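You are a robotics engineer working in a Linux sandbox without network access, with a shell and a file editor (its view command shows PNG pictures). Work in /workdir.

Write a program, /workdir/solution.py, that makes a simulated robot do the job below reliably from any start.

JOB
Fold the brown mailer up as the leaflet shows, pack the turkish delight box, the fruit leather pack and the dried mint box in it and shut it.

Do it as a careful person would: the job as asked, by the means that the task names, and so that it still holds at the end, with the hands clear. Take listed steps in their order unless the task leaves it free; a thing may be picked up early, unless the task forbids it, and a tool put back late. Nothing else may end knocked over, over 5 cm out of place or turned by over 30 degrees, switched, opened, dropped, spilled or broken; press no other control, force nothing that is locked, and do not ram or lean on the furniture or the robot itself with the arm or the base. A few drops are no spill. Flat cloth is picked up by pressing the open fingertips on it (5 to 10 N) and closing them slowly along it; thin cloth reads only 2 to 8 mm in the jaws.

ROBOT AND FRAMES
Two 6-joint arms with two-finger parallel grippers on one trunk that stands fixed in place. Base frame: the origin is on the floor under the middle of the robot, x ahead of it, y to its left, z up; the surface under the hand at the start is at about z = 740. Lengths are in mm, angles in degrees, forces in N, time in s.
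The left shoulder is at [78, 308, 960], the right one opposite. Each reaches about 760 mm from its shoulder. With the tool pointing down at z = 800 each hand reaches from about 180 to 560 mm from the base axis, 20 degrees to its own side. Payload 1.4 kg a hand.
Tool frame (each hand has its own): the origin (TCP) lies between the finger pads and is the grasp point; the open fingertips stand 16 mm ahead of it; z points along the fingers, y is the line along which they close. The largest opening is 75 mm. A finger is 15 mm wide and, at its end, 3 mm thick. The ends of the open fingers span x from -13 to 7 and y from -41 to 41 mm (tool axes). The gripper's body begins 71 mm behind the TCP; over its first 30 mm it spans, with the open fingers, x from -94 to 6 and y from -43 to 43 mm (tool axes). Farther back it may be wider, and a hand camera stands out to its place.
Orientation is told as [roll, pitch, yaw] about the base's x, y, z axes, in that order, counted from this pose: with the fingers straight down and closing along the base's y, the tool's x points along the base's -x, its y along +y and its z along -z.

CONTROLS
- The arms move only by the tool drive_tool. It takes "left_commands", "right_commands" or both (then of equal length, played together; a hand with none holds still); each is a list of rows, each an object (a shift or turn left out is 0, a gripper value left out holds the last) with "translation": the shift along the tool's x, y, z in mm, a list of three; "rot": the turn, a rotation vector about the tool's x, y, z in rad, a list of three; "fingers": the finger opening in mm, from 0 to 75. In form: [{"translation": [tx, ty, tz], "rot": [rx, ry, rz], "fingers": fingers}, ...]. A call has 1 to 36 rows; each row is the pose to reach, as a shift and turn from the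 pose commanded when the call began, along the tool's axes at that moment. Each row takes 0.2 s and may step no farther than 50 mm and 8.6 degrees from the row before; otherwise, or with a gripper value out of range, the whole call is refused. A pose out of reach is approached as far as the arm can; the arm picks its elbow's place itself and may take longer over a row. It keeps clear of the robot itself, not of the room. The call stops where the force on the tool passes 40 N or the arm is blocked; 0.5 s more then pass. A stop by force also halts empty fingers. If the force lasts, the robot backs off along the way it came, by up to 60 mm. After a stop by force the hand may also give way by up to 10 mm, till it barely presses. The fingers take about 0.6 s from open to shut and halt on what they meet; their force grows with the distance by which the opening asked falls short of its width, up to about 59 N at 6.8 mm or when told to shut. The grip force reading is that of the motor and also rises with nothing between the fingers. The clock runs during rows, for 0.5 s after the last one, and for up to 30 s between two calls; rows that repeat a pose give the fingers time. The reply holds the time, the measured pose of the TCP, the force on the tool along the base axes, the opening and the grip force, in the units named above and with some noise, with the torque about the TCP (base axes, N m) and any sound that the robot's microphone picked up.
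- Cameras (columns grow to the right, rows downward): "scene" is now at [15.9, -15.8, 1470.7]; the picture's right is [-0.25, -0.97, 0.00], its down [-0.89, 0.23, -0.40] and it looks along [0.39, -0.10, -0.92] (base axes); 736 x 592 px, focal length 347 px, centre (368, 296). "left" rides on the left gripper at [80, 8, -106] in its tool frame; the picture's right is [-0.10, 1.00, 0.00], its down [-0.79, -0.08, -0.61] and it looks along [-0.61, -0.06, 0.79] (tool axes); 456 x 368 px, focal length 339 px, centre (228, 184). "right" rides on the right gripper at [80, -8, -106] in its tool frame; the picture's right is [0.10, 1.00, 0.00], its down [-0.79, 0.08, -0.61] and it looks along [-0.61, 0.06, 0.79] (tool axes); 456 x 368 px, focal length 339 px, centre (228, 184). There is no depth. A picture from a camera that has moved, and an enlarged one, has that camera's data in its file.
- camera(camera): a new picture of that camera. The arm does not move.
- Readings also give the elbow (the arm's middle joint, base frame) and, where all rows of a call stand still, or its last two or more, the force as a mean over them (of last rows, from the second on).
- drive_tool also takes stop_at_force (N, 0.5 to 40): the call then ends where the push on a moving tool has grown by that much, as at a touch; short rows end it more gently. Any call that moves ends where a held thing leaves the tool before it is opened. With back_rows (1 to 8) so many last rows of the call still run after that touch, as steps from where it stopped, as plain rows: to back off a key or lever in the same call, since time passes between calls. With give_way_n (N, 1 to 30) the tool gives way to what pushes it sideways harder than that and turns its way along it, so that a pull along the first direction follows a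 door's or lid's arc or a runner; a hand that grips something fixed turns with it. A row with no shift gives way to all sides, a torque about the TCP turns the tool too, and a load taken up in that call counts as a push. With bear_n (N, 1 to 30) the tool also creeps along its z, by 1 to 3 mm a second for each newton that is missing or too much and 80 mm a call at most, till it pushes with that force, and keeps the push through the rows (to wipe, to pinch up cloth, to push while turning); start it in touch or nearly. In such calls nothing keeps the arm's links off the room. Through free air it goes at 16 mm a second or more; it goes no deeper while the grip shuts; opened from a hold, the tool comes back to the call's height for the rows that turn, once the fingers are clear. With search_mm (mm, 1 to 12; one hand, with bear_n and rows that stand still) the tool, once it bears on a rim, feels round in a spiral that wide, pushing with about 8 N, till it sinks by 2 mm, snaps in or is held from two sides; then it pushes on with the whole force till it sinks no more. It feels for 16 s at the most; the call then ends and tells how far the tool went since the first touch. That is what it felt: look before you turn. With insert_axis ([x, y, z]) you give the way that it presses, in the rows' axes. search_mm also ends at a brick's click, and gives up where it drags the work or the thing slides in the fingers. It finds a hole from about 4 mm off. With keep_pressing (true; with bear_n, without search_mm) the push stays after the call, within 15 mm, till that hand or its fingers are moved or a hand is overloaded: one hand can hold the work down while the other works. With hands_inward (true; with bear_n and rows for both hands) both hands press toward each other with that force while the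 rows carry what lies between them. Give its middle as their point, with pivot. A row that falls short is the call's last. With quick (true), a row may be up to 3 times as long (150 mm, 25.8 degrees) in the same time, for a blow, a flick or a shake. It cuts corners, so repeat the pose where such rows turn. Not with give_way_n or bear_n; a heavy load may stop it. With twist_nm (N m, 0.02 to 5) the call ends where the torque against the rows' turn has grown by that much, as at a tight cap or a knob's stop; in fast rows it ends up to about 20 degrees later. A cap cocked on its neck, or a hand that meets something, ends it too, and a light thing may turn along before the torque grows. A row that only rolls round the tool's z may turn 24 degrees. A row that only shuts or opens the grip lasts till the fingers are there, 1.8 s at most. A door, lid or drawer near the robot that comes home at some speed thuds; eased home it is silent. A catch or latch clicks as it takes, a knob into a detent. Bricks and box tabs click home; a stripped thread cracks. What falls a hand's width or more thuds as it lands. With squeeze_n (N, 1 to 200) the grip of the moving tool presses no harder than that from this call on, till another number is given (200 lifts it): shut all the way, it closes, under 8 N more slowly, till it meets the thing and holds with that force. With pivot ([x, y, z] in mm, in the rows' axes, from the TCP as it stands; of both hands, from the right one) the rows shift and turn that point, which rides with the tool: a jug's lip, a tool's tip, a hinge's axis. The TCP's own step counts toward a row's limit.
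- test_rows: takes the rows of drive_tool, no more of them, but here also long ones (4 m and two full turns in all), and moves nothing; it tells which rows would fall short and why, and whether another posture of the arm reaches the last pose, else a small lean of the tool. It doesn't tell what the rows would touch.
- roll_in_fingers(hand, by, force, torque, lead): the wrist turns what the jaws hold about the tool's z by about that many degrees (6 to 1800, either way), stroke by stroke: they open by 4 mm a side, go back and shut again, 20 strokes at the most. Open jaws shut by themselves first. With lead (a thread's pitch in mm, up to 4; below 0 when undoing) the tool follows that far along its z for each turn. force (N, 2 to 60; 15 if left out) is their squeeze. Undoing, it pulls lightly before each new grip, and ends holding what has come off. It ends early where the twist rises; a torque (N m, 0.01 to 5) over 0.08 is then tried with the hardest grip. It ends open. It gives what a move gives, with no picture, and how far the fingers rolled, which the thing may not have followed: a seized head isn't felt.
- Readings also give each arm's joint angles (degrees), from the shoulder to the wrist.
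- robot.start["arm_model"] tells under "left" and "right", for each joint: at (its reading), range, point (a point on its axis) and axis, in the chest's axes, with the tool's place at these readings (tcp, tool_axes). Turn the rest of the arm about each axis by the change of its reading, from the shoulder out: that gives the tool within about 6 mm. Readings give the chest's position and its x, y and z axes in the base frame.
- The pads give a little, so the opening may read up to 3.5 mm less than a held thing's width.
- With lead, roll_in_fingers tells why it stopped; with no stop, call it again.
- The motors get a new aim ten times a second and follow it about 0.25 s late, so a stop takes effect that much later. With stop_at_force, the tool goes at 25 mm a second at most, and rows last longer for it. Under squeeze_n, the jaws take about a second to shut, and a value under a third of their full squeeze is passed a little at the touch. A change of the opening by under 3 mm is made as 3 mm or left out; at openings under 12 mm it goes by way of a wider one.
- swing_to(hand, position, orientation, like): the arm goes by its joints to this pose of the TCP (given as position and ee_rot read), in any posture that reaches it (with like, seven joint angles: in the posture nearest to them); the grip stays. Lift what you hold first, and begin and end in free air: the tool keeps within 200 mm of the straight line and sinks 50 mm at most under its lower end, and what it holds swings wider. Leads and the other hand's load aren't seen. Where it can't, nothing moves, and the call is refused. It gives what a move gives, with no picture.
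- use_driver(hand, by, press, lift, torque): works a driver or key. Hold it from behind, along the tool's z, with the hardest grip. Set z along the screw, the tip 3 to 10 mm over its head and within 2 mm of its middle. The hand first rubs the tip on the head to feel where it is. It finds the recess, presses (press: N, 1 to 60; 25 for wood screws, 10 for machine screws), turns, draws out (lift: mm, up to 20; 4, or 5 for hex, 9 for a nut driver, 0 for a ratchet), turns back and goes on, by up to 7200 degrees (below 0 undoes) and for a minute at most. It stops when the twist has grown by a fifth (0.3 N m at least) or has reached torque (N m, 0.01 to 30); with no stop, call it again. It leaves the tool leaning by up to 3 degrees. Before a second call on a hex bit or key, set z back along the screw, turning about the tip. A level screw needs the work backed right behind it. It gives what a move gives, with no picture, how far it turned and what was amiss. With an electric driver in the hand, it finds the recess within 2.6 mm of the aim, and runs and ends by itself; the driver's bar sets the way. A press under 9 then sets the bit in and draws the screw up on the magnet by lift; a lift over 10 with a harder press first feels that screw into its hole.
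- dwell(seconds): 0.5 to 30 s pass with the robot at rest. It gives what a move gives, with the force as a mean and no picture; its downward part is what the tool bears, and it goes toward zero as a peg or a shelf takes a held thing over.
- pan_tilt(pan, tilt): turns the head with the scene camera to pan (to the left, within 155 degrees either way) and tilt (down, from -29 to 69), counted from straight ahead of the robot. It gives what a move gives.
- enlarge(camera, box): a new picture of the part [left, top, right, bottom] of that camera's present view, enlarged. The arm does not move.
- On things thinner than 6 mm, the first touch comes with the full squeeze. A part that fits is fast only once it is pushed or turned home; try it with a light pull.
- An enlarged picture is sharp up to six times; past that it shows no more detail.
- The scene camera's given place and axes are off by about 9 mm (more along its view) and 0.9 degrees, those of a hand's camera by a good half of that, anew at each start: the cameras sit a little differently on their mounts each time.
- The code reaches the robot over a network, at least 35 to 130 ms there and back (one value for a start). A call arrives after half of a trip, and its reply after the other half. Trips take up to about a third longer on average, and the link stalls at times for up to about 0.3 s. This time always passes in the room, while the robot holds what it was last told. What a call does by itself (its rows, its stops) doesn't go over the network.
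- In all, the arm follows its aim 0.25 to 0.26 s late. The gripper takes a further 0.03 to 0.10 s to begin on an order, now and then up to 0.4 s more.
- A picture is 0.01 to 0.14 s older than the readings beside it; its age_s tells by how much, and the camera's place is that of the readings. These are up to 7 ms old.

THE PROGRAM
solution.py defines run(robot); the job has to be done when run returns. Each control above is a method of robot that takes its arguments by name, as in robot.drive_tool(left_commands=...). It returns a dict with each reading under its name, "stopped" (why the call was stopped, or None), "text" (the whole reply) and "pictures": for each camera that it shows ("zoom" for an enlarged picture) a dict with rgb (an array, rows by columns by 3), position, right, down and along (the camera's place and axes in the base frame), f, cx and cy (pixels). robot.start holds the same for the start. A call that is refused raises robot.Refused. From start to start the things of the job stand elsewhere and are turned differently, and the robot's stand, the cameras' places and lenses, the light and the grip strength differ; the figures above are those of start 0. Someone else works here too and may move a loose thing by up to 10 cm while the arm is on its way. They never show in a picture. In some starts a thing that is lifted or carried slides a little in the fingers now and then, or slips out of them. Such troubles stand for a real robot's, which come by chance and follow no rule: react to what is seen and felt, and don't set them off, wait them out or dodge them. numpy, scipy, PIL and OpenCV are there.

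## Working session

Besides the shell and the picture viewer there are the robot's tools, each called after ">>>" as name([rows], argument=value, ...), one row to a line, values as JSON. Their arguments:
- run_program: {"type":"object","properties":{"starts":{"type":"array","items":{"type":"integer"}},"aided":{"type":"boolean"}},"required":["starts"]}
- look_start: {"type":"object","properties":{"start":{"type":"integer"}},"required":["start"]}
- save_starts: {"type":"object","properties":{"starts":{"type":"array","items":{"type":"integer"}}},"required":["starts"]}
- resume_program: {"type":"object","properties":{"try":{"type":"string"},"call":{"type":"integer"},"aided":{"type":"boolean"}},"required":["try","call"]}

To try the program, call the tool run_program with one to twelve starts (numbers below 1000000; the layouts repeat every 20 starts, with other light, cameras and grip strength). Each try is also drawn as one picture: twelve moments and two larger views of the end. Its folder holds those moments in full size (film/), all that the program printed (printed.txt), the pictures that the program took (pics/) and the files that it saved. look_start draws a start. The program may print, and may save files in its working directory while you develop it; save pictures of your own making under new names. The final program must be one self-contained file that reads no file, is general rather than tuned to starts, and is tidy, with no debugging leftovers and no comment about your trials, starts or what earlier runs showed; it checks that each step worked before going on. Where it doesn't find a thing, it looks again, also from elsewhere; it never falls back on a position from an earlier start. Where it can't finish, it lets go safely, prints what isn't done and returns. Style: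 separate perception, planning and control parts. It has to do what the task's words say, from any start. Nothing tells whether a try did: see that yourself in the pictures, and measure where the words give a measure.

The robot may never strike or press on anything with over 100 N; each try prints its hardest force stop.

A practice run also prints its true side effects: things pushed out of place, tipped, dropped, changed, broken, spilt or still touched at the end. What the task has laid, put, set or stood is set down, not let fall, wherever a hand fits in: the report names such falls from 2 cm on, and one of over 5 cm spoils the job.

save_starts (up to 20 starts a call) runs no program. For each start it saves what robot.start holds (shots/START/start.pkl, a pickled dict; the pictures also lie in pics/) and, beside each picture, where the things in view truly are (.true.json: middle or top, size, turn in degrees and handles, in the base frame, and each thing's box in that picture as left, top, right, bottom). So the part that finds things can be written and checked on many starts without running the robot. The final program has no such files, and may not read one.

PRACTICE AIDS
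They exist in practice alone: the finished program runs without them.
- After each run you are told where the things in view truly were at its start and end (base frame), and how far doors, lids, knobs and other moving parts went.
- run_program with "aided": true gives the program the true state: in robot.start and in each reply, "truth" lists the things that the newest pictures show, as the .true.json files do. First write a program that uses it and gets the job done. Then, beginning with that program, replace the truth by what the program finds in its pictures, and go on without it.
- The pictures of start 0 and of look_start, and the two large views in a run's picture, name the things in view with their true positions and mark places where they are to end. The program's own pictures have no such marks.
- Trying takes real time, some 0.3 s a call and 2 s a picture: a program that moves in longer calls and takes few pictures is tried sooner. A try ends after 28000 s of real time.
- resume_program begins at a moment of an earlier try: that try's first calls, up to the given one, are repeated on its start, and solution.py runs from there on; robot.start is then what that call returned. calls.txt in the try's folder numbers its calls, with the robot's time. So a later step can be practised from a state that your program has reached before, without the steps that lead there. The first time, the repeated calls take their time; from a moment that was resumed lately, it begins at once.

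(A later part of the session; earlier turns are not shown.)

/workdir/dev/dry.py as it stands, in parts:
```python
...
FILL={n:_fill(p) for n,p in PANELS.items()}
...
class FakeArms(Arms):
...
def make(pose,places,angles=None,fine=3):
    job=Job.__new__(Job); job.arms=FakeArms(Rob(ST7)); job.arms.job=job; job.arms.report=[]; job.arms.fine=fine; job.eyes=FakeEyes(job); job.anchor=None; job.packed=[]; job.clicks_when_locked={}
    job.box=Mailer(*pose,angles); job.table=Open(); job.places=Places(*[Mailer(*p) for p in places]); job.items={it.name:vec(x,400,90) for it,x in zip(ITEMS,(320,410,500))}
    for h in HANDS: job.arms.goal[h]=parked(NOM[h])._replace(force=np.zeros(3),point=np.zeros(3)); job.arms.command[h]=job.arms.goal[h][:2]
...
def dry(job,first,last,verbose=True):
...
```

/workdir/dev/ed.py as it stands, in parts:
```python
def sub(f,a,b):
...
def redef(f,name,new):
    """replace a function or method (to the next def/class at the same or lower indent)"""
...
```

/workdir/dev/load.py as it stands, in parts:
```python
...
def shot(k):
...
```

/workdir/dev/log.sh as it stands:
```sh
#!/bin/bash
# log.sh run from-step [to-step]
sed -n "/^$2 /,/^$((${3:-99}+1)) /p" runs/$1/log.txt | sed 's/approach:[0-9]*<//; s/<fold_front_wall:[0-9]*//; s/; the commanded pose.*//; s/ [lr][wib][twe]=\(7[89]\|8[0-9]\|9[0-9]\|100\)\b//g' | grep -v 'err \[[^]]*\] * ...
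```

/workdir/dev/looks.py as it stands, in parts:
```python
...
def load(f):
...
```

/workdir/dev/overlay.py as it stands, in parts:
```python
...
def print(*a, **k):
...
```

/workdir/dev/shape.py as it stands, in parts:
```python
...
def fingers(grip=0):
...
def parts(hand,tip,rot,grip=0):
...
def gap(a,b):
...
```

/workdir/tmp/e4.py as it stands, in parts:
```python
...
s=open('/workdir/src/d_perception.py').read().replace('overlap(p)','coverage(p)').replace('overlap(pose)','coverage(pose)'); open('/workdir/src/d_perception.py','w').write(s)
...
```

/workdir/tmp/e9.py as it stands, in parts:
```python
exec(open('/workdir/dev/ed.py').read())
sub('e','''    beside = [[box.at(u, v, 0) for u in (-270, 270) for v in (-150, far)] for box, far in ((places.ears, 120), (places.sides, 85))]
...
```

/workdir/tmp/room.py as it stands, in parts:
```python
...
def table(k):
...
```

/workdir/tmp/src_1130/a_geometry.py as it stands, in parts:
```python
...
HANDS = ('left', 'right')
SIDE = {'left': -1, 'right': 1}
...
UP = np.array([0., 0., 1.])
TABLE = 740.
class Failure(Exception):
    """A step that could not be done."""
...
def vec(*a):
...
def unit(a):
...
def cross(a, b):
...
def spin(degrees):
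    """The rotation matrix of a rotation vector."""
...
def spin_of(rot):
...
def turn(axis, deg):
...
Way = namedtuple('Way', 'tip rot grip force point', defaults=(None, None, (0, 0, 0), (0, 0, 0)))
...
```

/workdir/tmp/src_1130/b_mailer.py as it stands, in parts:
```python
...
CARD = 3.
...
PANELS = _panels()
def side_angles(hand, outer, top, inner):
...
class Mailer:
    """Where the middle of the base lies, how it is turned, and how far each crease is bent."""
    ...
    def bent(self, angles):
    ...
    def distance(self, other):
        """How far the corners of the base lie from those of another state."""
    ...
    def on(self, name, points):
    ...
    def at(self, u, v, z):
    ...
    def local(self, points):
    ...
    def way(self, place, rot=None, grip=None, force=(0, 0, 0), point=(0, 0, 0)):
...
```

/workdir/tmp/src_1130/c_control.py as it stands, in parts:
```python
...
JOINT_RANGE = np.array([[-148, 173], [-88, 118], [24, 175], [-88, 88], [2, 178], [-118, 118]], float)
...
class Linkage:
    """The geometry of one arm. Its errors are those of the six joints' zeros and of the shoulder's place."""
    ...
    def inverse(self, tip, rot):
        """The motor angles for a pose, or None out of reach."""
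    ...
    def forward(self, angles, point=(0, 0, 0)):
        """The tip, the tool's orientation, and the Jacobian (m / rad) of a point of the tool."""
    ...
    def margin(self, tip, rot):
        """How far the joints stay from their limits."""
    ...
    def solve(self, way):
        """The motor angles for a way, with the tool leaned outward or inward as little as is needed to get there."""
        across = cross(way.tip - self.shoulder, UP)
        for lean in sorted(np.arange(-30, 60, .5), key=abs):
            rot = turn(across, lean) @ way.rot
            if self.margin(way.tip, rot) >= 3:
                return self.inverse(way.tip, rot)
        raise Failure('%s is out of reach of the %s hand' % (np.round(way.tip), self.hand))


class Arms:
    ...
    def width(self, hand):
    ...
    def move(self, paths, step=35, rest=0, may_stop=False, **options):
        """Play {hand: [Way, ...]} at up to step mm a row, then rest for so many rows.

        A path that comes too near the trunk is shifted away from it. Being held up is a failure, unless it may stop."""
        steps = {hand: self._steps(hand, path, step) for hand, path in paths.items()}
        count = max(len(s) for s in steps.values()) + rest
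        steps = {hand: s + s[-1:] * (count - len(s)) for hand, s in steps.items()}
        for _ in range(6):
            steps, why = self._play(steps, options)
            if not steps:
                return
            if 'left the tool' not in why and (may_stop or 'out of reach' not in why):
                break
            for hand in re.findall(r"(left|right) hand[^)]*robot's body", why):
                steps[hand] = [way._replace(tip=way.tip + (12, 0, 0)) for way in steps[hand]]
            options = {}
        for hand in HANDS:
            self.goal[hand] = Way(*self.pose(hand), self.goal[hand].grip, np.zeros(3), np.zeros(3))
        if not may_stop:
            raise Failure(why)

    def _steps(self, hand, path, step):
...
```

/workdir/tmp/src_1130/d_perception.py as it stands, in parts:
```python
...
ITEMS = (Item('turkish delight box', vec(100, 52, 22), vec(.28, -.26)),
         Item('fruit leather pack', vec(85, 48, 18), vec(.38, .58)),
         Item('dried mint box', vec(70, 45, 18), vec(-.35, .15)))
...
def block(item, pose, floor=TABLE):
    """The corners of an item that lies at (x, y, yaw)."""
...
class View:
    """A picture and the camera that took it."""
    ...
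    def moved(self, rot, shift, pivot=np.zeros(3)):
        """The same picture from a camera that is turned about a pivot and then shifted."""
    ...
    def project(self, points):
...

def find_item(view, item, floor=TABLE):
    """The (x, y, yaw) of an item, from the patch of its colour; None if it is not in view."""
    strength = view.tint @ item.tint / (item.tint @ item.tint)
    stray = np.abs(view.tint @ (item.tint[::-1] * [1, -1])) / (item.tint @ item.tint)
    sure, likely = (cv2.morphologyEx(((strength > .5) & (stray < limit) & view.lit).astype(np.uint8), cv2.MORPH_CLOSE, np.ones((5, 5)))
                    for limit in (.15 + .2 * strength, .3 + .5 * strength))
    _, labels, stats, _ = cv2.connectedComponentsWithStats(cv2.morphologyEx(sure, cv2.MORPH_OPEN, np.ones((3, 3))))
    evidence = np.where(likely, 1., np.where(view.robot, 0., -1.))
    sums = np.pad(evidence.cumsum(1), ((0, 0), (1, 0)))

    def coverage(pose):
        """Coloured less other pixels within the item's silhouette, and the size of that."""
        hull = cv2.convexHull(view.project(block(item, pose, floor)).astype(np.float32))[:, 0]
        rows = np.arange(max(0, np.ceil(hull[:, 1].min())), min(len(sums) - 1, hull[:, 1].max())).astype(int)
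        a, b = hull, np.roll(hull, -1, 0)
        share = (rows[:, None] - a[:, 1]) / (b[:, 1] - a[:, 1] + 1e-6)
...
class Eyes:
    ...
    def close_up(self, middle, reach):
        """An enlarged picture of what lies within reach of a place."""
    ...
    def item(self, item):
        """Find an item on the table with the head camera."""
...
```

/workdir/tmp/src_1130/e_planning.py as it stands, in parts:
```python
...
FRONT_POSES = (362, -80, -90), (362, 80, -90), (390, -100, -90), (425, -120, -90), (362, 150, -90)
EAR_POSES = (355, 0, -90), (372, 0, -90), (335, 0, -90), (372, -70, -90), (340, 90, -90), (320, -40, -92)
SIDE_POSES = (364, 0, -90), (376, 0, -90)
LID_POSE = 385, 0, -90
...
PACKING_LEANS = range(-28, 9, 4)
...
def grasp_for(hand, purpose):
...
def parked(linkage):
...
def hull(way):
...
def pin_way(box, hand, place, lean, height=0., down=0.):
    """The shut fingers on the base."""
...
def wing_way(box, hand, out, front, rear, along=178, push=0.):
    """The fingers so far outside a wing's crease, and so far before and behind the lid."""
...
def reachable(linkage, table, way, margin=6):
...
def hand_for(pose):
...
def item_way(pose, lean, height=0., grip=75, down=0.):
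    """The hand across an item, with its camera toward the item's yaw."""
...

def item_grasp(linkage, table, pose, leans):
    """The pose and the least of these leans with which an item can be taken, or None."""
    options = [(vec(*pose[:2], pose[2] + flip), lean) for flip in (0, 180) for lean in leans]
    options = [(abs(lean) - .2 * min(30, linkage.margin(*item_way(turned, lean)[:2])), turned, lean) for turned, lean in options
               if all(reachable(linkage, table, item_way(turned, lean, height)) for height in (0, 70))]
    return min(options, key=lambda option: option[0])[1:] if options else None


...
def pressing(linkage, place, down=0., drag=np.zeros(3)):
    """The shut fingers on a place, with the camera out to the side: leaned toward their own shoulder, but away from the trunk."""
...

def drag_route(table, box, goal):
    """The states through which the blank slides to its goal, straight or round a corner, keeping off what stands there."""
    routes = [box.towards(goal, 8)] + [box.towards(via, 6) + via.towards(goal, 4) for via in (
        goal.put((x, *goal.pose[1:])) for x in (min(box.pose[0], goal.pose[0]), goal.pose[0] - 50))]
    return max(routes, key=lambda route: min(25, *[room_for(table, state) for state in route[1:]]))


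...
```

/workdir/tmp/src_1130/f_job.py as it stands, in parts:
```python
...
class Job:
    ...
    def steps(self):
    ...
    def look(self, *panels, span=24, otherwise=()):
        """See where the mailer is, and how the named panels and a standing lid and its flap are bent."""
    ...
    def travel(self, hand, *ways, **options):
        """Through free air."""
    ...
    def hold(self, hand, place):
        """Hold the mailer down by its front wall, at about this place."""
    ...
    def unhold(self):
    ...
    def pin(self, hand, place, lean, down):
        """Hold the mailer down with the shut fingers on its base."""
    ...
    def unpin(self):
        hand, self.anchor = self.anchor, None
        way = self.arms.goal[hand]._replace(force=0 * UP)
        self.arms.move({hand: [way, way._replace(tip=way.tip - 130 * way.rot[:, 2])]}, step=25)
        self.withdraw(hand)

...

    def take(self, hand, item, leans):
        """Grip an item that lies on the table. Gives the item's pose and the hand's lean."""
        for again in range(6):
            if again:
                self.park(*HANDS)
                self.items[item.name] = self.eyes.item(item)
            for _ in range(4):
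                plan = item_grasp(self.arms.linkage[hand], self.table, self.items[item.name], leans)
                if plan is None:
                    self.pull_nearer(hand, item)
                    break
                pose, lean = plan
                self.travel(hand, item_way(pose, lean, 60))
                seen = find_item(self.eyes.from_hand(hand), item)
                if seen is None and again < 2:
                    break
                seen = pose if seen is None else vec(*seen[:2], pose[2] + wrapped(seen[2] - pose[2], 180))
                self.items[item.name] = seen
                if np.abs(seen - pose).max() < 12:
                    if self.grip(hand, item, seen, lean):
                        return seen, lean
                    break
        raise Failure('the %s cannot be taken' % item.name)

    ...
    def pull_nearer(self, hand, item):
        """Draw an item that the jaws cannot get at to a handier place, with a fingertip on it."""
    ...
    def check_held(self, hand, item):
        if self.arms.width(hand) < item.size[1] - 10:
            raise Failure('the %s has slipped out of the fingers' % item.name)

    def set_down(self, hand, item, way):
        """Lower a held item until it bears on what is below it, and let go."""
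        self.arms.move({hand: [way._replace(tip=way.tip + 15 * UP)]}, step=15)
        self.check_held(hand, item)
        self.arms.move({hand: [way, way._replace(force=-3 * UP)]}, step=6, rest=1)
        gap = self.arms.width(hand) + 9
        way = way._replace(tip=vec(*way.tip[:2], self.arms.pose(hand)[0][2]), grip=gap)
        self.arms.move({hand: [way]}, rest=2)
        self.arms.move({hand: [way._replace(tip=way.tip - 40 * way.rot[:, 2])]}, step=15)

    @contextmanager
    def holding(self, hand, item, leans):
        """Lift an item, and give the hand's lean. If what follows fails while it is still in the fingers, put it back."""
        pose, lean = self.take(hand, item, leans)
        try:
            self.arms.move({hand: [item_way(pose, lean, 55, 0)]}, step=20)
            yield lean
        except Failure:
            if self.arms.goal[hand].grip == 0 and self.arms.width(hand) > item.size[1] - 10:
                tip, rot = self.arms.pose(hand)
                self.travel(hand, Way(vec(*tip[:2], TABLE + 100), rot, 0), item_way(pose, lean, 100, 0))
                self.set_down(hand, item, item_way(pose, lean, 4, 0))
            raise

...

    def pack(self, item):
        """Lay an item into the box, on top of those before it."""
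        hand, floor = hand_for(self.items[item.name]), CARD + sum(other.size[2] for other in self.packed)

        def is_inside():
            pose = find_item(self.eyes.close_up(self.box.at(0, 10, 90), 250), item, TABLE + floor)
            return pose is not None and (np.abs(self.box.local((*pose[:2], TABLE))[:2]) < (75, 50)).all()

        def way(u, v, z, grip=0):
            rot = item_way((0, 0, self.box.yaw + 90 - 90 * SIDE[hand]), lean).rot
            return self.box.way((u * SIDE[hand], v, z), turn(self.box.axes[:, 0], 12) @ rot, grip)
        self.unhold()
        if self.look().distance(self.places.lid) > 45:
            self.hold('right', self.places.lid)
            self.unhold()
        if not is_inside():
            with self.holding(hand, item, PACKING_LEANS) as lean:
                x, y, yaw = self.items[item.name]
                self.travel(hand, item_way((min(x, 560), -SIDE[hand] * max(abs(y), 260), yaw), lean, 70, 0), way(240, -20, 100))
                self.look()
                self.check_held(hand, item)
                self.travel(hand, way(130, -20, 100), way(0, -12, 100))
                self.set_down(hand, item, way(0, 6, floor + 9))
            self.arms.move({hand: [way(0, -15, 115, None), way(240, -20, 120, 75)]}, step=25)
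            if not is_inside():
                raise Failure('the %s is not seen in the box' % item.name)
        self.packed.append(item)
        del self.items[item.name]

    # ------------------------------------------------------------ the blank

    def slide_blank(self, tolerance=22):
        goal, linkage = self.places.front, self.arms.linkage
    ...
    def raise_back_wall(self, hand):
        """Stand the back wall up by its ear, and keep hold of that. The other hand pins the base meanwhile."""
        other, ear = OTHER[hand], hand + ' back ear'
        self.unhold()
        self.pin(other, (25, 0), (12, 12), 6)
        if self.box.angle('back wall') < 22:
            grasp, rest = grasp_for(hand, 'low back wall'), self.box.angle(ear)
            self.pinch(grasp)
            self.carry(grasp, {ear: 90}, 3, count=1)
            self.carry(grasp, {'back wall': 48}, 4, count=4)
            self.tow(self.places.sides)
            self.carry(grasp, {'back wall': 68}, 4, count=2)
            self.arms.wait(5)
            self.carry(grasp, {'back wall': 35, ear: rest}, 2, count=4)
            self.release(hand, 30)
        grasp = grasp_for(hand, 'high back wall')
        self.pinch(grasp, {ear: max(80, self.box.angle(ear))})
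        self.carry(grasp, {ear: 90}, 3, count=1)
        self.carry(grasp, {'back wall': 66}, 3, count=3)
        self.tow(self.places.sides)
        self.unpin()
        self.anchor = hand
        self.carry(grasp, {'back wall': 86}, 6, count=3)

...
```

```bash
cd /workdir; cat > tmp/g.py <<'E'
__name__='x'
exec(open('/workdir/dev/dry.py').read())
A={'front wall':86,'left front ear':81,'right front ear':81,'left back ear':90,'right back ear':72,**side_angles('right',52,4,36)}
for u,v,out,back in [(25,0,12,12),(25,0,20,12),(25,0,25,12),(25,0,30,12),(35,0,22,12),(35,0,25,16),(25,0,25,18),(35,5,20,18),(15,0,30,12)]:
    G=[];C=[];J=[];PL=[]
    for pose in ((364,0,-90),(376,0,-90),(352,-8,-90),(376,10,-90),(320,-40,-92)):
        box=Mailer(*pose,A)
        for B,purpose in ((66,'high back wall'),(68,'low back wall')) if pose[0]>330 else ((48,'low back wall'),):
            b=box.bent({'back wall':B}); l=grasp_for('left',purpose).way(b); L=parts('left',*NOM['left'].forward(NOM['left'].solve(l))[:2],2)
            for h in (0,15,30,60,130) if purpose[0]=='h' else (0,):
                w=pin_way(b,'right',(u,v),(out,back),h); R=parts('right',w.tip,w.rot,0); G.append(gap(L,R)); J.append(NOM['right'].margin(w.tip,w.rot))
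                PL.append(min(np.hypot(np.maximum(Q[:,0]-150,0),np.maximum(abs(Q[:,2]-885)-15,0)).min() for k,Q in R.items() if k!='fore'))
                for k,Q in R.items():
                    if k not in ('fore',):
                        t=cKDTree(Q)
                        for c in PANELS:
                            if c!='base': C.append((t.query(b.on(c,FILL[c]))[0].min()-1.5,k,c))
    print((u,v,out,back),'arms %.0f %s %s'%min(G),'| card %.0f %s %s'%min(C),'| joint %.0f plate %.0f'%(min(J),min(PL)))
E
python3 tmp/g.py
```

```text
(25, 0, 12, 12) arms 29 j5 j5 | card 16 plate right front ear | joint 49 plate 43
(25, 0, 20, 12) arms 54 j5 j5 | card 5 plate right front ear | joint 44 plate 44
(25, 0, 25, 12) arms 69 plate plate | card 3 plate right front ear | joint 40 plate 45
(25, 0, 30, 12) arms 77 plate plate | card -1 fing right back ear | joint 38 plate 46
(35, 0, 22, 12) arms 71 j5 j5 | card 1 fing right front ear | joint 41 plate 44
(35, 0, 25, 16) arms 76 j5 j5 | card -0 plate right inner wall | joint 35 plate 41
(25, 0, 25, 18) arms 64 j5 j5 | card 2 fing right front ear | joint 35 plate 38
(35, 5, 20, 18) arms 58 j5 j5 | card 2 fing right front ear | joint 38 plate 43
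(15, 0, 30, 12) arms 67 plate plate | card -0 plate right back ear | joint 39 plate 46
```

```bash
cd /workdir; cat > dev/mc.py <<'E'
"""dry runs with random arm errors and mailer places: failures of reach, and leans"""
__name__='x'
exec(open('/workdir/dev/dry.py').read())
from collections import defaultdict
LOG=defaultdict(list)
def move(s,paths,step=35,rest=0,may_stop=False,**o):
    st=[]; f=sys._getframe(1)
    while f and f.f_code.co_name not in('attempt','dry','<module>'): st.append(f'{f.f_code.co_name}:{f.f_lineno}'); f=f.f_back
    for h,p in paths.items():
        worst=(0,)
        for w in s._steps(h,p,step*2):
            q=s.linkage[h].solve(w); lean=np.linalg.norm(spin_of(s.linkage[h].forward(q)[1].T@w.rot))
            q0=s.linkage[h].inverse(w.tip,w.rot)
            worst=max(worst,(lean,0 if q0 is None else int(np.minimum(q0-JOINT_RANGE[:,0],JOINT_RANGE[:,1]-q0).argmin()+1)))
        if worst[0]>2: LOG['<'.join(st),h].append((round(worst[0]),worst[1]))
        s.goal[h]=w
    s.clicks+=2*('roll_side' in st[0])
FakeArms.move=move
FakeArms.settle=lambda s,h: None
rng=np.random.default_rng(int(sys.argv[3]) if len(sys.argv)>3 else 0)
N=int(sys.argv[1]); first,last=eval(sys.argv[2])
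for n in range(N):
    P=[(FRONT_POSES[rng.integers(5)]),(EAR_POSES[rng.integers(6)]),SIDE_POSES[rng.integers(2)],LID_POSE]
    P=[vec(*p)+rng.uniform(-1,1,3)*(9,9,3.5) for p in P]
    job=make(P[0],P)
    for h in HANDS: job.arms.linkage[h]=Linkage(h,rng.normal(0,1,9)*(.7,.7,.8,2.5,1.3,2.7,13,5,3)+(0,0,.5,0,0,0,6,0,1))
    for i,(name,step,a,_) in enumerate(job.steps()):
        if i<4 or i>last: continue
        if i>=16 and i<19: job.box=job.box.bent({'lid':rng.uniform(-9,5)})
        try: step(*a)
        except Failure as e:
            import traceback; print(n,name,e,[f'{x.name}:{x.lineno}' for x in traceback.extract_tb(e.__traceback__)[1:3]]); job.anchor=None
            for h in HANDS: job.arms.goal[h]=parked(job.arms.linkage[h])._replace(force=np.zeros(3),point=np.zeros(3))
for k,v in LOG.items(): print(*k,len(v),'max',max(v),'joints',sorted({x[1] for x in v}))
E
time python3 dev/mc.py 60 4,19 2>&1 | cut -c1-190
```

```text
6 fold the right wing [428. -48. 862.] is out of reach of the right hand ['fold_wing:633', 'move:12']
11 fold the right wing [426. -67. 862.] is out of reach of the right hand ['fold_wing:633', 'move:12']
13 fold the right wing [420. -49. 862.] is out of reach of the right hand ['fold_wing:633', 'move:12']
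16 fold the left wing [424.  49. 862.] is out of reach of the left hand ['fold_wing:633', 'move:12']
18 fold the left wing [423.  50. 862.] is out of reach of the left hand ['fold_wing:633', 'move:12']
19 fold the right wing [422. -48. 862.] is out of reach of the right hand ['fold_wing:633', 'move:12']
30 fold the left wing [429.  54. 862.] is out of reach of the left hand ['fold_wing:633', 'move:12']
33 fold the right wing [411. -54. 862.] is out of reach of the right hand ['fold_wing:633', 'move:12']
39 fold the right wing [432. -47. 862.] is out of reach of the right hand ['fold_wing:633', 'move:12']
44 fold the right wing [418. -48. 862.] is out of reach of the right hand ['fold_wing:633', 'move:12']
48 fold the right wing [414. -59. 862.] is out of reach of the right hand ['fold_wing:633', 'move:12']
55 fold the right wing [415. -47. 862.] is out of reach of the right hand ['fold_wing:633', 'move:12']
57 fold the left wing [416.  60. 862.] is out of reach of the left hand ['fold_wing:633', 'move:12']
59 fold the right wing [409. -54. 862.] is out of reach of the right hand ['fold_wing:633', 'move:12']
carry:143<fold_back_ear:488 left 9 max (10, 0) joints [0]
carry:143<fold_back_ear:490 left 5 max (5, 0) joints [0]
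carry:143<raise_back_wall:530<lock_side:587 left 8 max (9, 0) joints [0]
carry:143<fold_flap:652 right 57 max (9, 4) joints [4]
travel:60<approach:67<tuck_flap:666<shut_lid:685 right 60 max (15, 0) joints [0, 4]
travel:60<approach:67<pinch:129<raise_back_wall:538<lock_side:587 left 18 max (8, 0) joints [0, 4]
travel:60<fold_flap:648 right 16 max (10, 0) joints [0, 4]
tuck_flap:668<shut_lid:685 right 19 max (7, 0) joints [0, 4]
withdraw:82<fold_front_wall:458 right 5 max (7, 4) joints [4]
fold_flap:649 right 7 max (7, 0) joints [0, 4]
carry:143<raise_back_wall:539<lock_side:587 left 3 max (4, 0) joints [0]
travel:60<approach:67<pinch:129<raise_back_wall:529<lock_side:587 left 3 max (5, 0) joints [0]
pinch:131<raise_back_wall:538<lock_side:587 left 2 max (4, 0) joints [0]
carry:143<fold_flap:654 right 11 max (4, 4) joints [4]
carry:143<fold_back_ear:488 right 12 max (11, 0) joints [0]
travel:60<lift_front_wall:420<fold_front_wall:460 right 1 max (3, 4) joints [4]
carry:143<fold_back_ear:490 right 4 max (5, 0) joints [0]
lead:508<crease_side:512 right 4 max (7, 4) joints [4]
withdraw:82<unhold:175<raise_back_wall:525<lock_side:587 left 1 max (5, 6) joints [6]
travel:60<approach:67<pinch:129<fold_wing:621 right 1 max (3, 4) joints [4]
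withdraw:82<fold_flap:659 right 2 max (3, 3) joints [3]
carry:143<raise_back_wall:531<lock_side:587 left 1 max (3, 0) joints [0]
lead:508<crease_side:514 right 1 max (2, 4) joints [4]
tuck_flap:669<shut_lid:685 right 1 max (3, 4) joints [4]
real	1m27.251s
user	1m24.473s
sys	0m0.096s
```

```bash
cd /workdir; cat > tmp/g.py <<'E'
exec(open('/workdir/dev/load.py').read())
L=Linkage('right')
for pose,lid in (((385,0,-90),0),((385,0,-90),-8),((385,0,-90),4),((376,9,-93.5),0),((376,9,-86.5),0)):
    b=Mailer(*pose,{'back wall':90,'lid':lid})
    for a in ((75,42,14,200),(12,40,8),(-28,28,2),(-28,3,-3)):
        w=wing_way(b,'right',*a); print(pose,lid,a,L.inverse(w.tip,w.rot))
E
python3 tmp/g.py
```

```text
(385, 0, -90) 0 (75, 42, 14, 200) [ -4.9  35.5 104.1  47.2  35.3  81.5]
(385, 0, -90) 0 (12, 40, 8) [  5.   35.2 111.2  26.6  35.3  98.6]
(385, 0, -90) 0 (-28, 28, 2) [ 11.   35.2 111.8  17.7  36.5 108.7]
(385, 0, -90) 0 (-28, 3, -3) [ 10.7  36.9 108.8  19.5  36.4 108.3]
(385, 0, -90) -8 (75, 42, 14, 200) [-4.6 41.1 94.5 58.7 35.9 82.2]
(385, 0, -90) -8 (12, 40, 8) [  4.7  39.6 102.6  39.   34.6  98.3]
(385, 0, -90) -8 (-28, 28, 2) [ 10.5  39.4 103.4  30.1  34.9 108.4]
(385, 0, -90) -8 (-28, 3, -3) [ 10.3  41.3 100.2  31.8  34.9 108. ]
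(385, 0, -90) 4 (75, 42, 14, 200) [ -5.   33.1 108.7  41.4  35.   81.3]
(385, 0, -90) 4 (12, 40, 8) [  5.1  33.4 115.2  20.3  35.7  98.7]
(385, 0, -90) 4 (-28, 28, 2) [ 11.3  33.5 115.7  11.5  37.3 108.8]
(385, 0, -90) 4 (-28, 3, -3) [ 11.   35.  112.8  13.4  37.2 108.3]
(376, 9, -93.5) 0 (75, 42, 14, 200) [ -4.1  29.  115.1  36.7  35.   88.9]
(376, 9, -93.5) 0 (12, 40, 8) [  6.5  30.2 120.7  15.2  36.2 107.1]
(376, 9, -93.5) 0 (-28, 28, 2) [ 12.8  31.1 120.2   6.9  38.2 117. ]
(376, 9, -93.5) 0 (-28, 3, -3) [ 12.4  32.6 117.3   8.8  38.  116.3]
(376, 9, -86.5) 0 (75, 42, 14, 200) [ -2.9  37.9 100.1  51.1  35.5  79. ]
(376, 9, -86.5) 0 (12, 40, 8) [  6.7  37.1 107.7  30.7  35.1  95.5]
(376, 9, -86.5) 0 (-28, 28, 2) [ 12.6  36.8 108.7  21.7  36.  105.7]
(376, 9, -86.5) 0 (-28, 3, -3) [ 12.4  38.4 105.6  23.5  36.  105.3]
```

```bash
cd /workdir; cat dev/ed.py; cat > tmp/e1.py <<'E'
exec(open('/workdir/dev/ed.py').read())
sub('c','''        """The motor angles for a way, with the tool leaned outward or inward as little as is needed to get there."""
        across = cross(way.tip - self.shoulder, UP)
        for lean in sorted(np.arange(-30, 60, .5), key=abs):
            rot = turn(across, lean) @ way.rot
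''','''        """The motor angles for a way, with the tool leaned outward or inward, or rolled, as little as is needed to get there."""
        for angle, axis in itertools.product(sorted(np.arange(-30, 60, .5), key=abs), (cross(way.tip - self.shoulder, UP), way.rot[:, 2])):
            rot = turn(axis, angle) @ way.rot
''')
sub('c','''            for hand in re.findall(r"(left|right) hand[^)]*robot's body", why):
                steps[hand] = [way._replace(tip=way.tip + (12, 0, 0)) for way in steps[hand]]
''','''            for hand, obstacle in re.findall(r"(left|right) hand[^)]*(robot's body|other arm)", why):
                away = vec(0, -12 * SIDE[hand], 0) if obstacle == 'other arm' else vec(12, 0, 0)
                steps[hand] = [way._replace(tip=way.tip + away) for way in steps[hand]]
''')
sub('c','A path that comes too near the trunk is shifted away from it.','A path that comes too near the trunk or the other arm is shifted away from that.')
sub('j','''        self.arms.move({hand: [way, way._replace(tip=way.tip - 130 * way.rot[:, 2])]}, step=25)
''','''        rot = turn(self.box.axes[:, 1], 12 * SIDE[hand]) @ way.rot
        self.arms.move({hand: [way, Way(way.tip + 25 * UP, rot), Way(way.tip + 127 * UP + 25 * SIDE[hand] * self.box.axes[:, 0], rot)]}, step=25)
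''')
sub('j',"self.pin(other, (25, 0), (12, 12), 6)","self.pin(other, (25, 0), (15, 12), 6)")
E
python3 tmp/e1.py; cat > tmp/g.py <<'E'
__name__='x'
exec(open('/workdir/dev/dry.py').read())
P=[(362,-80,-90),(355,0,-90),(364,0,-90),(385,0,-90)]
job=make(P[1],P,{'front wall':86,'left front ear':81,'right front ear':81,'left back ear':72,'right back ear':72,**side_angles('right',49,4,30)},fine=1)
job.raise_back_wall('left')
for st,R in job.arms.report: print('<'.join(st), R.get('ARMS'), R.get('CARD'))
E
python3 tmp/g.py;  time python3 dev/mc.py 40 4,19 1 2>&1 | cut -c1-190
```

```text
def sub(f,a,b):
    f={'e':'src/e_planning.py','j':'src/f_job.py','c':'src/c_control.py','d':'src/d_perception.py','b':'src/b_mailer.py','a':'src/a_geometry.py','o':'dev/overlay.py'}.get(f,f); f='/workdir/'+f
    s=open(f).read(); assert s.count(a)==1,(f,a,s.count(a)); open(f,'w').write(s.replace(a,b))
def redef(f,name,new):
    """replace a function or method (to the next def/class at the same or lower indent)"""
    import re
    f='/workdir/'+{'e':'src/e_planning.py','j':'src/f_job.py','c':'src/c_control.py','d':'src/d_perception.py','b':'src/b_mailer.py','a':'src/a_geometry.py'}[f]
    L=open(f).read().split('\n'); ind=len(new)-len(new.lstrip(' ')) if new else None
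    I=[i for i,l in enumerate(L) if re.match(r' *def '+name+r'\(',l) and (ind is None or len(l)-len(l.lstrip())==ind)]; assert len(I)==1,(name,I)
    i=I[0]; ind=len(L[i])-len(L[i].lstrip()); k=i+1
    while k<len(L) and (not L[k].strip() or len(L[k])-len(L[k].lstrip())>ind): k+=1
    if new:
        while not L[k-1].strip(): k-=1
    L[i:k]=new.rstrip('\n').split('\n') if new else []; open(f,'w').write('\n'.join(L))
travel:60<approach:67<pin:180<raise_back_wall:527 None (17, 'right', 'fing', 'base', '19/20')
pin:181<raise_back_wall:527 None None
travel:60<approach:67<pinch:129<raise_back_wall:530 (105, 'fing', 'j5', '16/17') (27, 'left', 'fing', 'left back ear', '16/17')
pinch:131<raise_back_wall:530 (96, 'fing', 'plate', '2/6') None
carry:143<raise_back_wall:531 (71, 'plate', 'plate', '2/3') None
carry:143<raise_back_wall:532 (45, 'j5', 'j5', '6/8') None
carry:143<raise_back_wall:534 (53, 'plate', 'j5', '0/4') None
carry:143<raise_back_wall:536 (62, 'plate', 'j5', '1/8') None
release:90<raise_back_wall:537 (86, 'fing', 'j5', '2/8') None
travel:60<approach:67<pinch:129<raise_back_wall:539 (72, 'fing', 'j5', '8/9') (25, 'left', 'fing', 'left back ear', '8/9')
pinch:131<raise_back_wall:539 (68, 'fing', 'j5', '0/6') None
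carry:143<raise_back_wall:540 (63, 'plate', 'j5', '1/2') None
carry:143<raise_back_wall:541 (48, 'j5', 'j5', '5/6') None
unpin:188<raise_back_wall:543 (36, 'j5', 'j5', '1/9') None
withdraw:82<unpin:189<raise_back_wall:543 (80, 'j5', 'plate', '0/8') (14, 'right', 'fing', 'right inner wall', '3/8')
carry:143<raise_back_wall:545 None None
carry:143<fold_back_ear:489 left 8 max (12, 0) joints [0]
carry:143<raise_back_wall:531<lock_side:588 left 8 max (12, 0) joints [0]
carry:143<fold_flap:653 right 39 max (8, 4) joints [4]
travel:60<approach:67<tuck_flap:667<shut_lid:686 right 40 max (12, 0) joints [0]
tuck_flap:669<shut_lid:686 right 11 max (4, 4) joints [0, 4]
fold_wing:634 left 5 max (6, 6) joints [6]
fold_wing:635 left 3 max (6, 6) joints [6]
fold_wing:637 left 3 max (5, 6) joints [6]
overfold:443<fold_front_wall:466 left 18 max (7, 0) joints [0, 4]
overfold:447<fold_front_wall:466 left 3 max (6, 0) joints [0, 4]
carry:143<fold_back_ear:491 left 4 max (6, 0) joints [0]
travel:60<approach:67<pinch:129<raise_back_wall:530<lock_side:588 left 3 max (7, 0) joints [0]
pinch:131<raise_back_wall:530<lock_side:588 left 3 max (4, 0) joints [0]
carry:143<raise_back_wall:532<lock_side:588 left 3 max (6, 0) joints [0]
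travel:60<approach:67<pinch:129<raise_back_wall:539<lock_side:588 left 20 max (9, 0) joints [0, 4]
pinch:131<raise_back_wall:539<lock_side:588 left 3 max (4, 0) joints [0, 4]
carry:143<raise_back_wall:540<lock_side:588 left 3 max (4, 0) joints [0]
travel:60<fold_flap:649 right 13 max (11, 0) joints [0, 4]
carry:143<fold_flap:655 right 7 max (4, 4) joints [4]
withdraw:82<fold_front_wall:459 left 2 max (4, 4) joints [4]
withdraw:82<fold_front_wall:459 right 1 max (4, 4) joints [4]
fold_flap:650 right 4 max (7, 0) joints [0, 4]
carry:143<fold_back_ear:489 right 2 max (10, 0) joints [0]
carry:143<overfold:439<fold_front_wall:466 left 1 max (5, 0) joints [0]
overfold:441<fold_front_wall:466 left 1 max (5, 0) joints [0]
carry:143<fold_back_ear:491 right 1 max (5, 0) joints [0]
lead:509<crease_side:513 right 1 max (3, 4) joints [4]
real	0m54.474s
user	0m54.455s
sys	0m0.107s
```

```bash
cd /workdir; cat > tmp/e1.py <<'E'
exec(open('/workdir/dev/ed.py').read())
sub('j',"{hand: [way, Way(way.tip + 25 * UP, rot), Way(","{hand: [Way(way.tip + 25 * UP, rot), Way(")
sub('j',"way = self.arms.goal[hand]._replace(force=0 * UP)\n        rot =","way = self.arms.goal[hand]\n        rot =")
sub('d','''def find_item(view, item, floor=TABLE):
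    """The (x, y, yaw) of an item, from the patch of its colour; None if it is not in view."""
    strength = view.tint @ item.tint / (item.tint @ item.tint)
    stray = np.abs(view.tint @ (item.tint[::-1] * [1, -1])) / (item.tint @ item.tint)
    sure, likely = (cv2.morphologyEx(((strength > .5) & (stray < limit) & view.lit).astype(np.uint8), cv2.MORPH_CLOSE, np.ones((5, 5)))
                    for limit in (.15 + .2 * strength, .3 + .5 * strength))
    _, labels, stats, _ = cv2.connectedComponentsWithStats(cv2.morphologyEx(sure, cv2.MORPH_OPEN, np.ones((3, 3))))
''','''def tinted(view, item):
    """The pixels that surely have an item's colour, and those that likely have."""
    strength = view.tint @ item.tint / (item.tint @ item.tint)
    stray = np.abs(view.tint @ (item.tint[::-1] * [1, -1])) / (item.tint @ item.tint)
    sure, likely = (cv2.morphologyEx(((strength > .5) & (stray < limit) & view.lit).astype(np.uint8), cv2.MORPH_CLOSE, np.ones((5, 5)))
                    for limit in (.15 + .2 * strength, .3 + .5 * strength))
    return cv2.morphologyEx(sure, cv2.MORPH_OPEN, np.ones((3, 3))), likely


def share_inside(view, box, item):
    """How much of an item is seen through the opening of the box."""
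    opening = view.project([box.at(u, v, 66) for u, v in ((-84, -53), (84, -53), (84, 53), (-84, 53))])
    seen = cv2.fillConvexPoly(np.zeros(view.light.shape, np.uint8), np.round(opening).astype(np.int32), 1) & tinted(view, item)[0]
    return np.count_nonzero(seen) / cv2.contourArea(view.project(block(item, box.pose)[4:]).astype(np.float32))


def find_item(view, item, floor=TABLE):
    """The (x, y, yaw) of an item, from the patch of its colour; None if it is not in view."""
    sure, likely = tinted(view, item)
    _, labels, stats, _ = cv2.connectedComponentsWithStats(sure)
''')
E
python3 tmp/e1.py; cat > tmp/g.py <<'E'
exec(open('/workdir/dev/load.py').read())
np.set_printoptions(precision=2)
for d in sorted(glob.glob('runs/129_*')):
    out=[]
    for f in sorted(glob.glob(d+'/look*.pkl')):
        L=pickle.load(open(f,'rb'))
        if not (L['tag'].startswith('pack:1641') or L['tag'].startswith('pinch') and 'hold' in L['tag'] and L['box'][1][3].get('left wall top',0)>70): continue
        p=dict(L['pic']); p['rgb']=cv2.imdecode(p['rgb'],1); v=View(p); v=v.moved(spin(L['turn']),L['shift'],v.place)
        b=Mailer(*L['truth'][1]); out.append(f[-8:-4]+str(vec(*[share_inside(v,b,it) for it in ITEMS])))
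    print(d[-3:],*out[:7])
E
python3 tmp/g.py
```

```text
120 0402[0. 0. 0.] 0423[0.99 0.   0.  ] 0446[0.15 1.05 0.  ] 0468[0.13 0.14 1.03] 0510[0.07 0.12 1.01]
121 0414[0. 0. 0.] 0437[1. 0. 0.] 0458[0.19 1.02 0.  ] 0485[0.19 1.02 0.  ] 0534[0. 0. 0.] 0549[0. 0. 0.]
122 0419[0. 0. 0.] 0440[1. 0. 0.] 0461[0.27 1.04 0.  ] 0483[0.2  0.21 1.02] 0525[0.11 0.24 1.02]
125 0392[0. 0. 0.] 0415[0.99 0.   0.  ] 0438[0.16 1.02 0.  ] 0460[0.06 0.12 1.01] 0504[0.1  0.13 1.01]
126 0425[0. 0. 0.] 0446[1. 0. 0.] 0467[0.12 1.02 0.  ] 0489[0.1  0.14 1.02] 0533[0.09 0.09 1.02]
127 0347[0. 0. 0.] 0369[0. 0. 0.] 0386[1. 0. 0.] 0403[0.11 1.03 0.  ] 0423[0.09 0.14 1.02] 0467[0.09 0.13 1.01]
130 0432[0. 0. 0.] 0459[0.97 0.   0.  ] 0478[0.17 1.04 0.  ] 0506[0.06 0.16 1.01] 0542[0.16 0.15 1.  ]
131 0427[0. 0. 0.] 0450[0.99 0.   0.  ] 0471[0.11 1.02 0.  ] 0495[0.07 0.27 1.02] 0537[0.09 0.28 1.02]
134 0432[0. 0. 0.] 0453[1. 0. 0.] 0474[0.16 1.04 0.  ] 0499[0.16 1.04 0.  ] 0527[0.18 1.   0.  ] 0531[0.18 0.99 0.  ] 0568[0.19 0.98 0.53]
137 0400[0. 0. 0.] 0423[1. 0. 0.] 0444[0.15 1.04 0.  ] 0470[0.13 0.32 1.01] 0508[0.16 0.25 1.  ]
138 0475[0. 0. 0.] 0497[0.98 0.   0.  ] 0518[0.15 1.04 0.  ] 0540[0.14 0.1  1.02] 0580[0.11 0.14 1.03] 0619[0.04 0.14 1.01] 0645[0.04 0.13 1.01]
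143
```

```bash
cd /workdir; cat > tmp/e1.py <<'E'
exec(open('/workdir/dev/ed.py').read())
redef('e','item_grasp','''def clearance(box, way):
    """How far the open hand stays from the folded box and its standing lid."""
    corners = box.local(np.vstack([hull(way), way.tip + np.outer((-42, 42), way.rot[:, 1])]))
    points = ((2 * corners[:, None] + corners) / 3).reshape(-1, 3)
    solids = ((0, 0, 34), (95, 60, 34)), ((0, 62, 150), (138, 20, 90))
    return min(np.linalg.norm(np.maximum(0, np.abs(points - middle) - half), axis=1).min() for middle, half in solids)


def item_grasp(linkage, table, pose, leans, box=None):
    """The pose and the least of these leans with which an item can be taken, beside the box if that stands; or None."""
    def is_free(way):
        return reachable(linkage, table, way) and (box is None or clearance(box, way) > 22)
    options = [(vec(*pose[:2], pose[2] + flip), lean) for flip in (0, 180) for lean in leans]
    options = [(abs(lean) - .2 * min(30, linkage.margin(*item_way(turned, lean)[:2])), turned, lean) for turned, lean in options
               if all(is_free(item_way(turned, lean, height)) for height in (0, 70))]
    return min(options, key=lambda option: option[0])[1:] if options else None
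''')
sub('e','''def drag_route(''','''def pull_ways(linkage, item, pose, box=None):
    """To draw an item with a fingertip on it, away from the box if it lies close to that, or else nearer to the robot.

    Gives the ways to come near and to pull."""
    s, top = SIDE[linkage.hand], vec(*pose[:2], TABLE + item.size[2])
    finger, pull = pressing(linkage, top), unit((vec(380, -150 * s, 0) - top) * (1, 1, 0))
    if box is not None and clearance(box, finger) < 70:
        finger, pull = item_way((*pose[:2], -90 * s), -28, item.size[2], 0), vec(0, -s, 0)

    def way(distance, height, down=0., drag=0.):
        return finger._replace(tip=top + distance * pull + height * UP, force=drag * pull - down * UP)
    return [way(120, 70), way(10, 40)], [way(0, 0), way(0, 0, 4), *[way(distance, 0, 4, 1.5) for distance in (40, 80, 120)], way(120, 70)]


def stacking_place(view, box, packed):
    """Where in the box the next item is to lie: on the last one, as far as that leaves room for the fingers."""
    floor = CARD + sum(item.size[2] for item in packed)
    below = find_item(view, packed[-1], TABLE + floor - packed[-1].size[2]) if packed else None
    place = (0, 6) if below is None else np.clip(box.local((*below[:2], TABLE))[:2], (-25, -2), (25, 14))
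    return vec(*place, floor)


def drag_route(''')
sub('j','''    def take(self, hand, item, leans):
        """Grip an item that lies on the table. Gives the item's pose and the hand's lean."""
''','''    def take(self, hand, item, leans, box):
        """Grip an item that lies on the table, beside the box if that stands. Gives the item's pose and the hand's lean."""
''')
sub('j','''self.items[item.name], leans)
                if plan is None:
                    self.pull_nearer(hand, item)
                    break
''','''self.items[item.name], leans, box)
                if plan is None:
                    near, pull = pull_ways(self.arms.linkage[hand], item, self.items[item.name], box)
                    self.travel(hand, *near)
                    self.arms.move({hand: pull}, step=12)
                    break
''')
redef('j','pull_nearer','')
sub('j','''        if self.arms.width(hand) < item.size[1] - 10:
            raise''','''        if self.arms.width(hand) < item.size[1] - 10:
            del self.items[item.name]
            raise''')
sub('j','''and let go."""
        self.arms.move({hand: [way._replace(tip=way.tip + 15 * UP)]}, step=15)
''','''and let go."""
        self.check_held(hand, item)
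        self.arms.move({hand: [way._replace(tip=way.tip + 15 * UP)]}, step=15)
''')
sub('j','def holding(self, hand, item, leans):','def holding(self, hand, item, leans, box=None):')
sub('j','''        pose, lean = self.take(hand, item, leans)
        try:
            self.arms.move({hand: [item_way(pose, lean, 55, 0)]}, step=20)
''','''        pose, lean = self.take(hand, item, leans, box)
        try:
            self.arms.move({hand: [item_way(pose, lean, 55, 0)]}, step=20)
            self.check_held(hand, item)
''')
redef('j','pack','''    def pack(self, item):
        """Lay an item into the box, on top of those before it."""
        self.unhold()
        if self.look().distance(self.places.lid) > 45:
            self.hold('right', self.places.lid)
            self.unhold()
        view = self.eyes.close_up(self.box.at(0, 10, 90), 250)
        if share_inside(view, self.box, item) < .2:
            if item.name not in self.items:
                self.items[item.name] = self.eyes.item(item)
            self.lay_in(item, stacking_place(view, self.box, self.packed))
            if share_inside(self.eyes.close_up(self.box.at(0, 10, 90), 250), self.box, item) < .2:
                raise Failure('the %s is not seen in the box' % item.name)
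        self.packed.append(item)

    def lay_in(self, item, place):
        hand = hand_for(self.items[item.name])

        def way(u, v, z, grip=0):
            rot = item_way((0, 0, self.box.yaw + 90 - 90 * SIDE[hand]), lean).rot
            return self.box.way((u, v, z), turn(self.box.axes[:, 0], 12) @ rot, grip)
        with self.holding(hand, item, PACKING_LEANS, self.box) as lean:
            s, (x, y, yaw) = SIDE[hand], self.items[item.name]
            self.travel(hand, item_way((min(x, 560), -s * max(abs(y), 260), yaw), lean, 70, 0), way(s * 240, -20, 100))
            self.check_held(hand, item)
            if self.look().distance(self.places.lid) > 70:
                raise Failure('the mailer has been moved')
            self.travel(hand, way(s * 240, -20, 100), way(s * 130, -20, 100), way(place[0], -12, 100))
            self.set_down(hand, item, way(*place + 9 * UP))
        del self.items[item.name]
        self.arms.move({hand: [way(place[0], -15, 115, None), way(s * 240, -20, 120, 75)]}, step=25)
''')
E
python3 tmp/e1.py; for s in 125 126; do dev/log.sh 129_start$s 4 4; done;  for s in 122 138; do dev/log.sh 129_start$s 11 11; done
```

```text
4 fold the front wall t=227
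   STOP 136 lever_front_wall:1717 stopped in row 2 (right hand): the force on the tool passed its limit at 40 N (the readings are from after the
Could not fold the front wall: stopped in row 2 (right hand): the force on the tool passed its limit at 40 N (the readings are from after the stop)
  [145]  [ 419.4 -114.8  -87.1] t0 F=-2? err [ 0.3  0.2 -0.2] F+0
   STOP 167 lever_front_wall:1717 stopped in row 2 (right hand): the force on the tool passed its limit at 40 N (the readings are from after the
Could not fold the front wall: stopped in row 2 (right hand): the force on the tool passed its limit at 40 N (the readings are from after the stop)
  [176]  [ 408.4 -103.8  -89.1] t0 F=18? err [-0.   0.1  0.1] F+0
  [208] fold_front_wall:1778 [342.6   1.4 -89.1] t0 F=89 lfe=-14 rfe=-14 err [ 1.1 -0.   0.1] F-0 lfe+2 rfe-0
5 fold the left front ear t=504
4 fold the front wall t=346
   STOP 176 lever_front_wall:1717 stopped in row 2 (right hand): the force on the tool passed its limit at 40 N (the readings are from after the
Could not fold the front wall: stopped in row 2 (right hand): the force on the tool passed its limit at 40 N (the readings are from after the stop)
  [183]  [ 408.4 -104.4  -92.3] t0 F=7 BAD [ 0.7 -0.5  0.3] F-8
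  [241] fold_front_wall:1778 [341.8   1.9 -89.3] t0 F=86? lfe=-8 rfe=-8 err [-0.6 -0.8  0.5] F+0 lfe-3 rfe+0
5 fold the left front ear t=597
11 crease the left side t=847
  [330] pinch:1438<hold:1464 [361.   -0.6 -88.5] t0 lid=-0 tuck=4? err [ 1.6 -0.4  0. ] lid-0 tuck+0
  [334] hold:1466<crease_side:1808 [362.   -0.6 -88.5] t0 lid=-0 tuck=4? err [ 1.1 -0.4  0.3] lid-0 tuck+0
   STOP 339 scoop_in_air:1519<crease_side:1811 stopped in row 3 (right hand): the force on the tool passed its limit at 40 N (the readings are from after the
Could not crease the left side: stopped in row 3 (right hand): the force on the tool passed its limit at 40 N (the readings are from after the stop)
  [353]  [356.9  -6.5 -88.5] t0 lid=-2? tuck=1 low=-2? liw=22 err [ 1.3  0.1 -0.3] lid+0 tuck+2 low+0 liw-2
  [355] pinch:1438<hold:1464 [356.9  -6.5 -88.5] t0 lid=-0 tuck=1 err [ 1.3  0.1 -0.3] lid-0 tuck+3
  [359] hold:1466<crease_side:1808 [356.9  -6.5 -88.5] t1 lid=-0 tuck=3? err [ 1.6  0.5 -0.1] lid+1 tuck+0
  [374] crease_side:1827 [356.9  -4.5 -88.5] t1 lid=-1 tuck=5? low=36? liw=29 err [ 2.6 -0.6 -0.5] lid-1 tuck+0 low+0 liw-2
12 lock the left side t=972
11 crease the left side t=884
  [343] pinch:1438<hold:1464 [353.4  -2.7 -87.3] t0 lid=0 tuck=1 err [1.7 0.6 0.6] lid-0 tuck+2
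  [347] hold:1466<crease_side:1808 [355.4  -1.7 -87.3] t0 lid=0 tuck=3? err [ 1.2 -0.2  1.1] lid+0 tuck+0
   STOP 352 scoop_in_air:1519<crease_side:1811 stopped in row 3 (right hand): the force on the tool passed its limit at 40 N (the readings are from after the
Could not crease the left side: stopped in row 3 (right hand): the force on the tool passed its limit at 40 N (the readings are from after the stop)
  [366]  [348.4  -2.7 -87.3] t0 lid=-1? tuck=1 low=-2? liw=20 err [1.8 0.1 1. ] lid+0 tuck+2 low+0 liw-3
  [368] pinch:1438<hold:1464 [348.4  -2.7 -87.3] t0 lid=-0 tuck=1 err [1.9 0.2 1. ] lid+0 tuck+2
  [372] hold:1466<crease_side:1808 [350.4  -2.7 -86.3] t1 lid=-0 tuck=3? err [1.2 0.6 0.1] lid+1 tuck+0
  [376] hold:1470<crease_side:1808 [361.4  -2.7 -90.3] t0 lid=-0 tuck=3? err [ 1.1  0.7 -0.1] lid+1 tuck+0
  [391] crease_side:1827 [360.4   2.3 -90.3] t0 lid=-2 tuck=5? low=35? liw=28 err [ 2.1 -0.7  0.2] lid-1 tuck+0 low+0 liw-1
12 lock the left side t=1023
```

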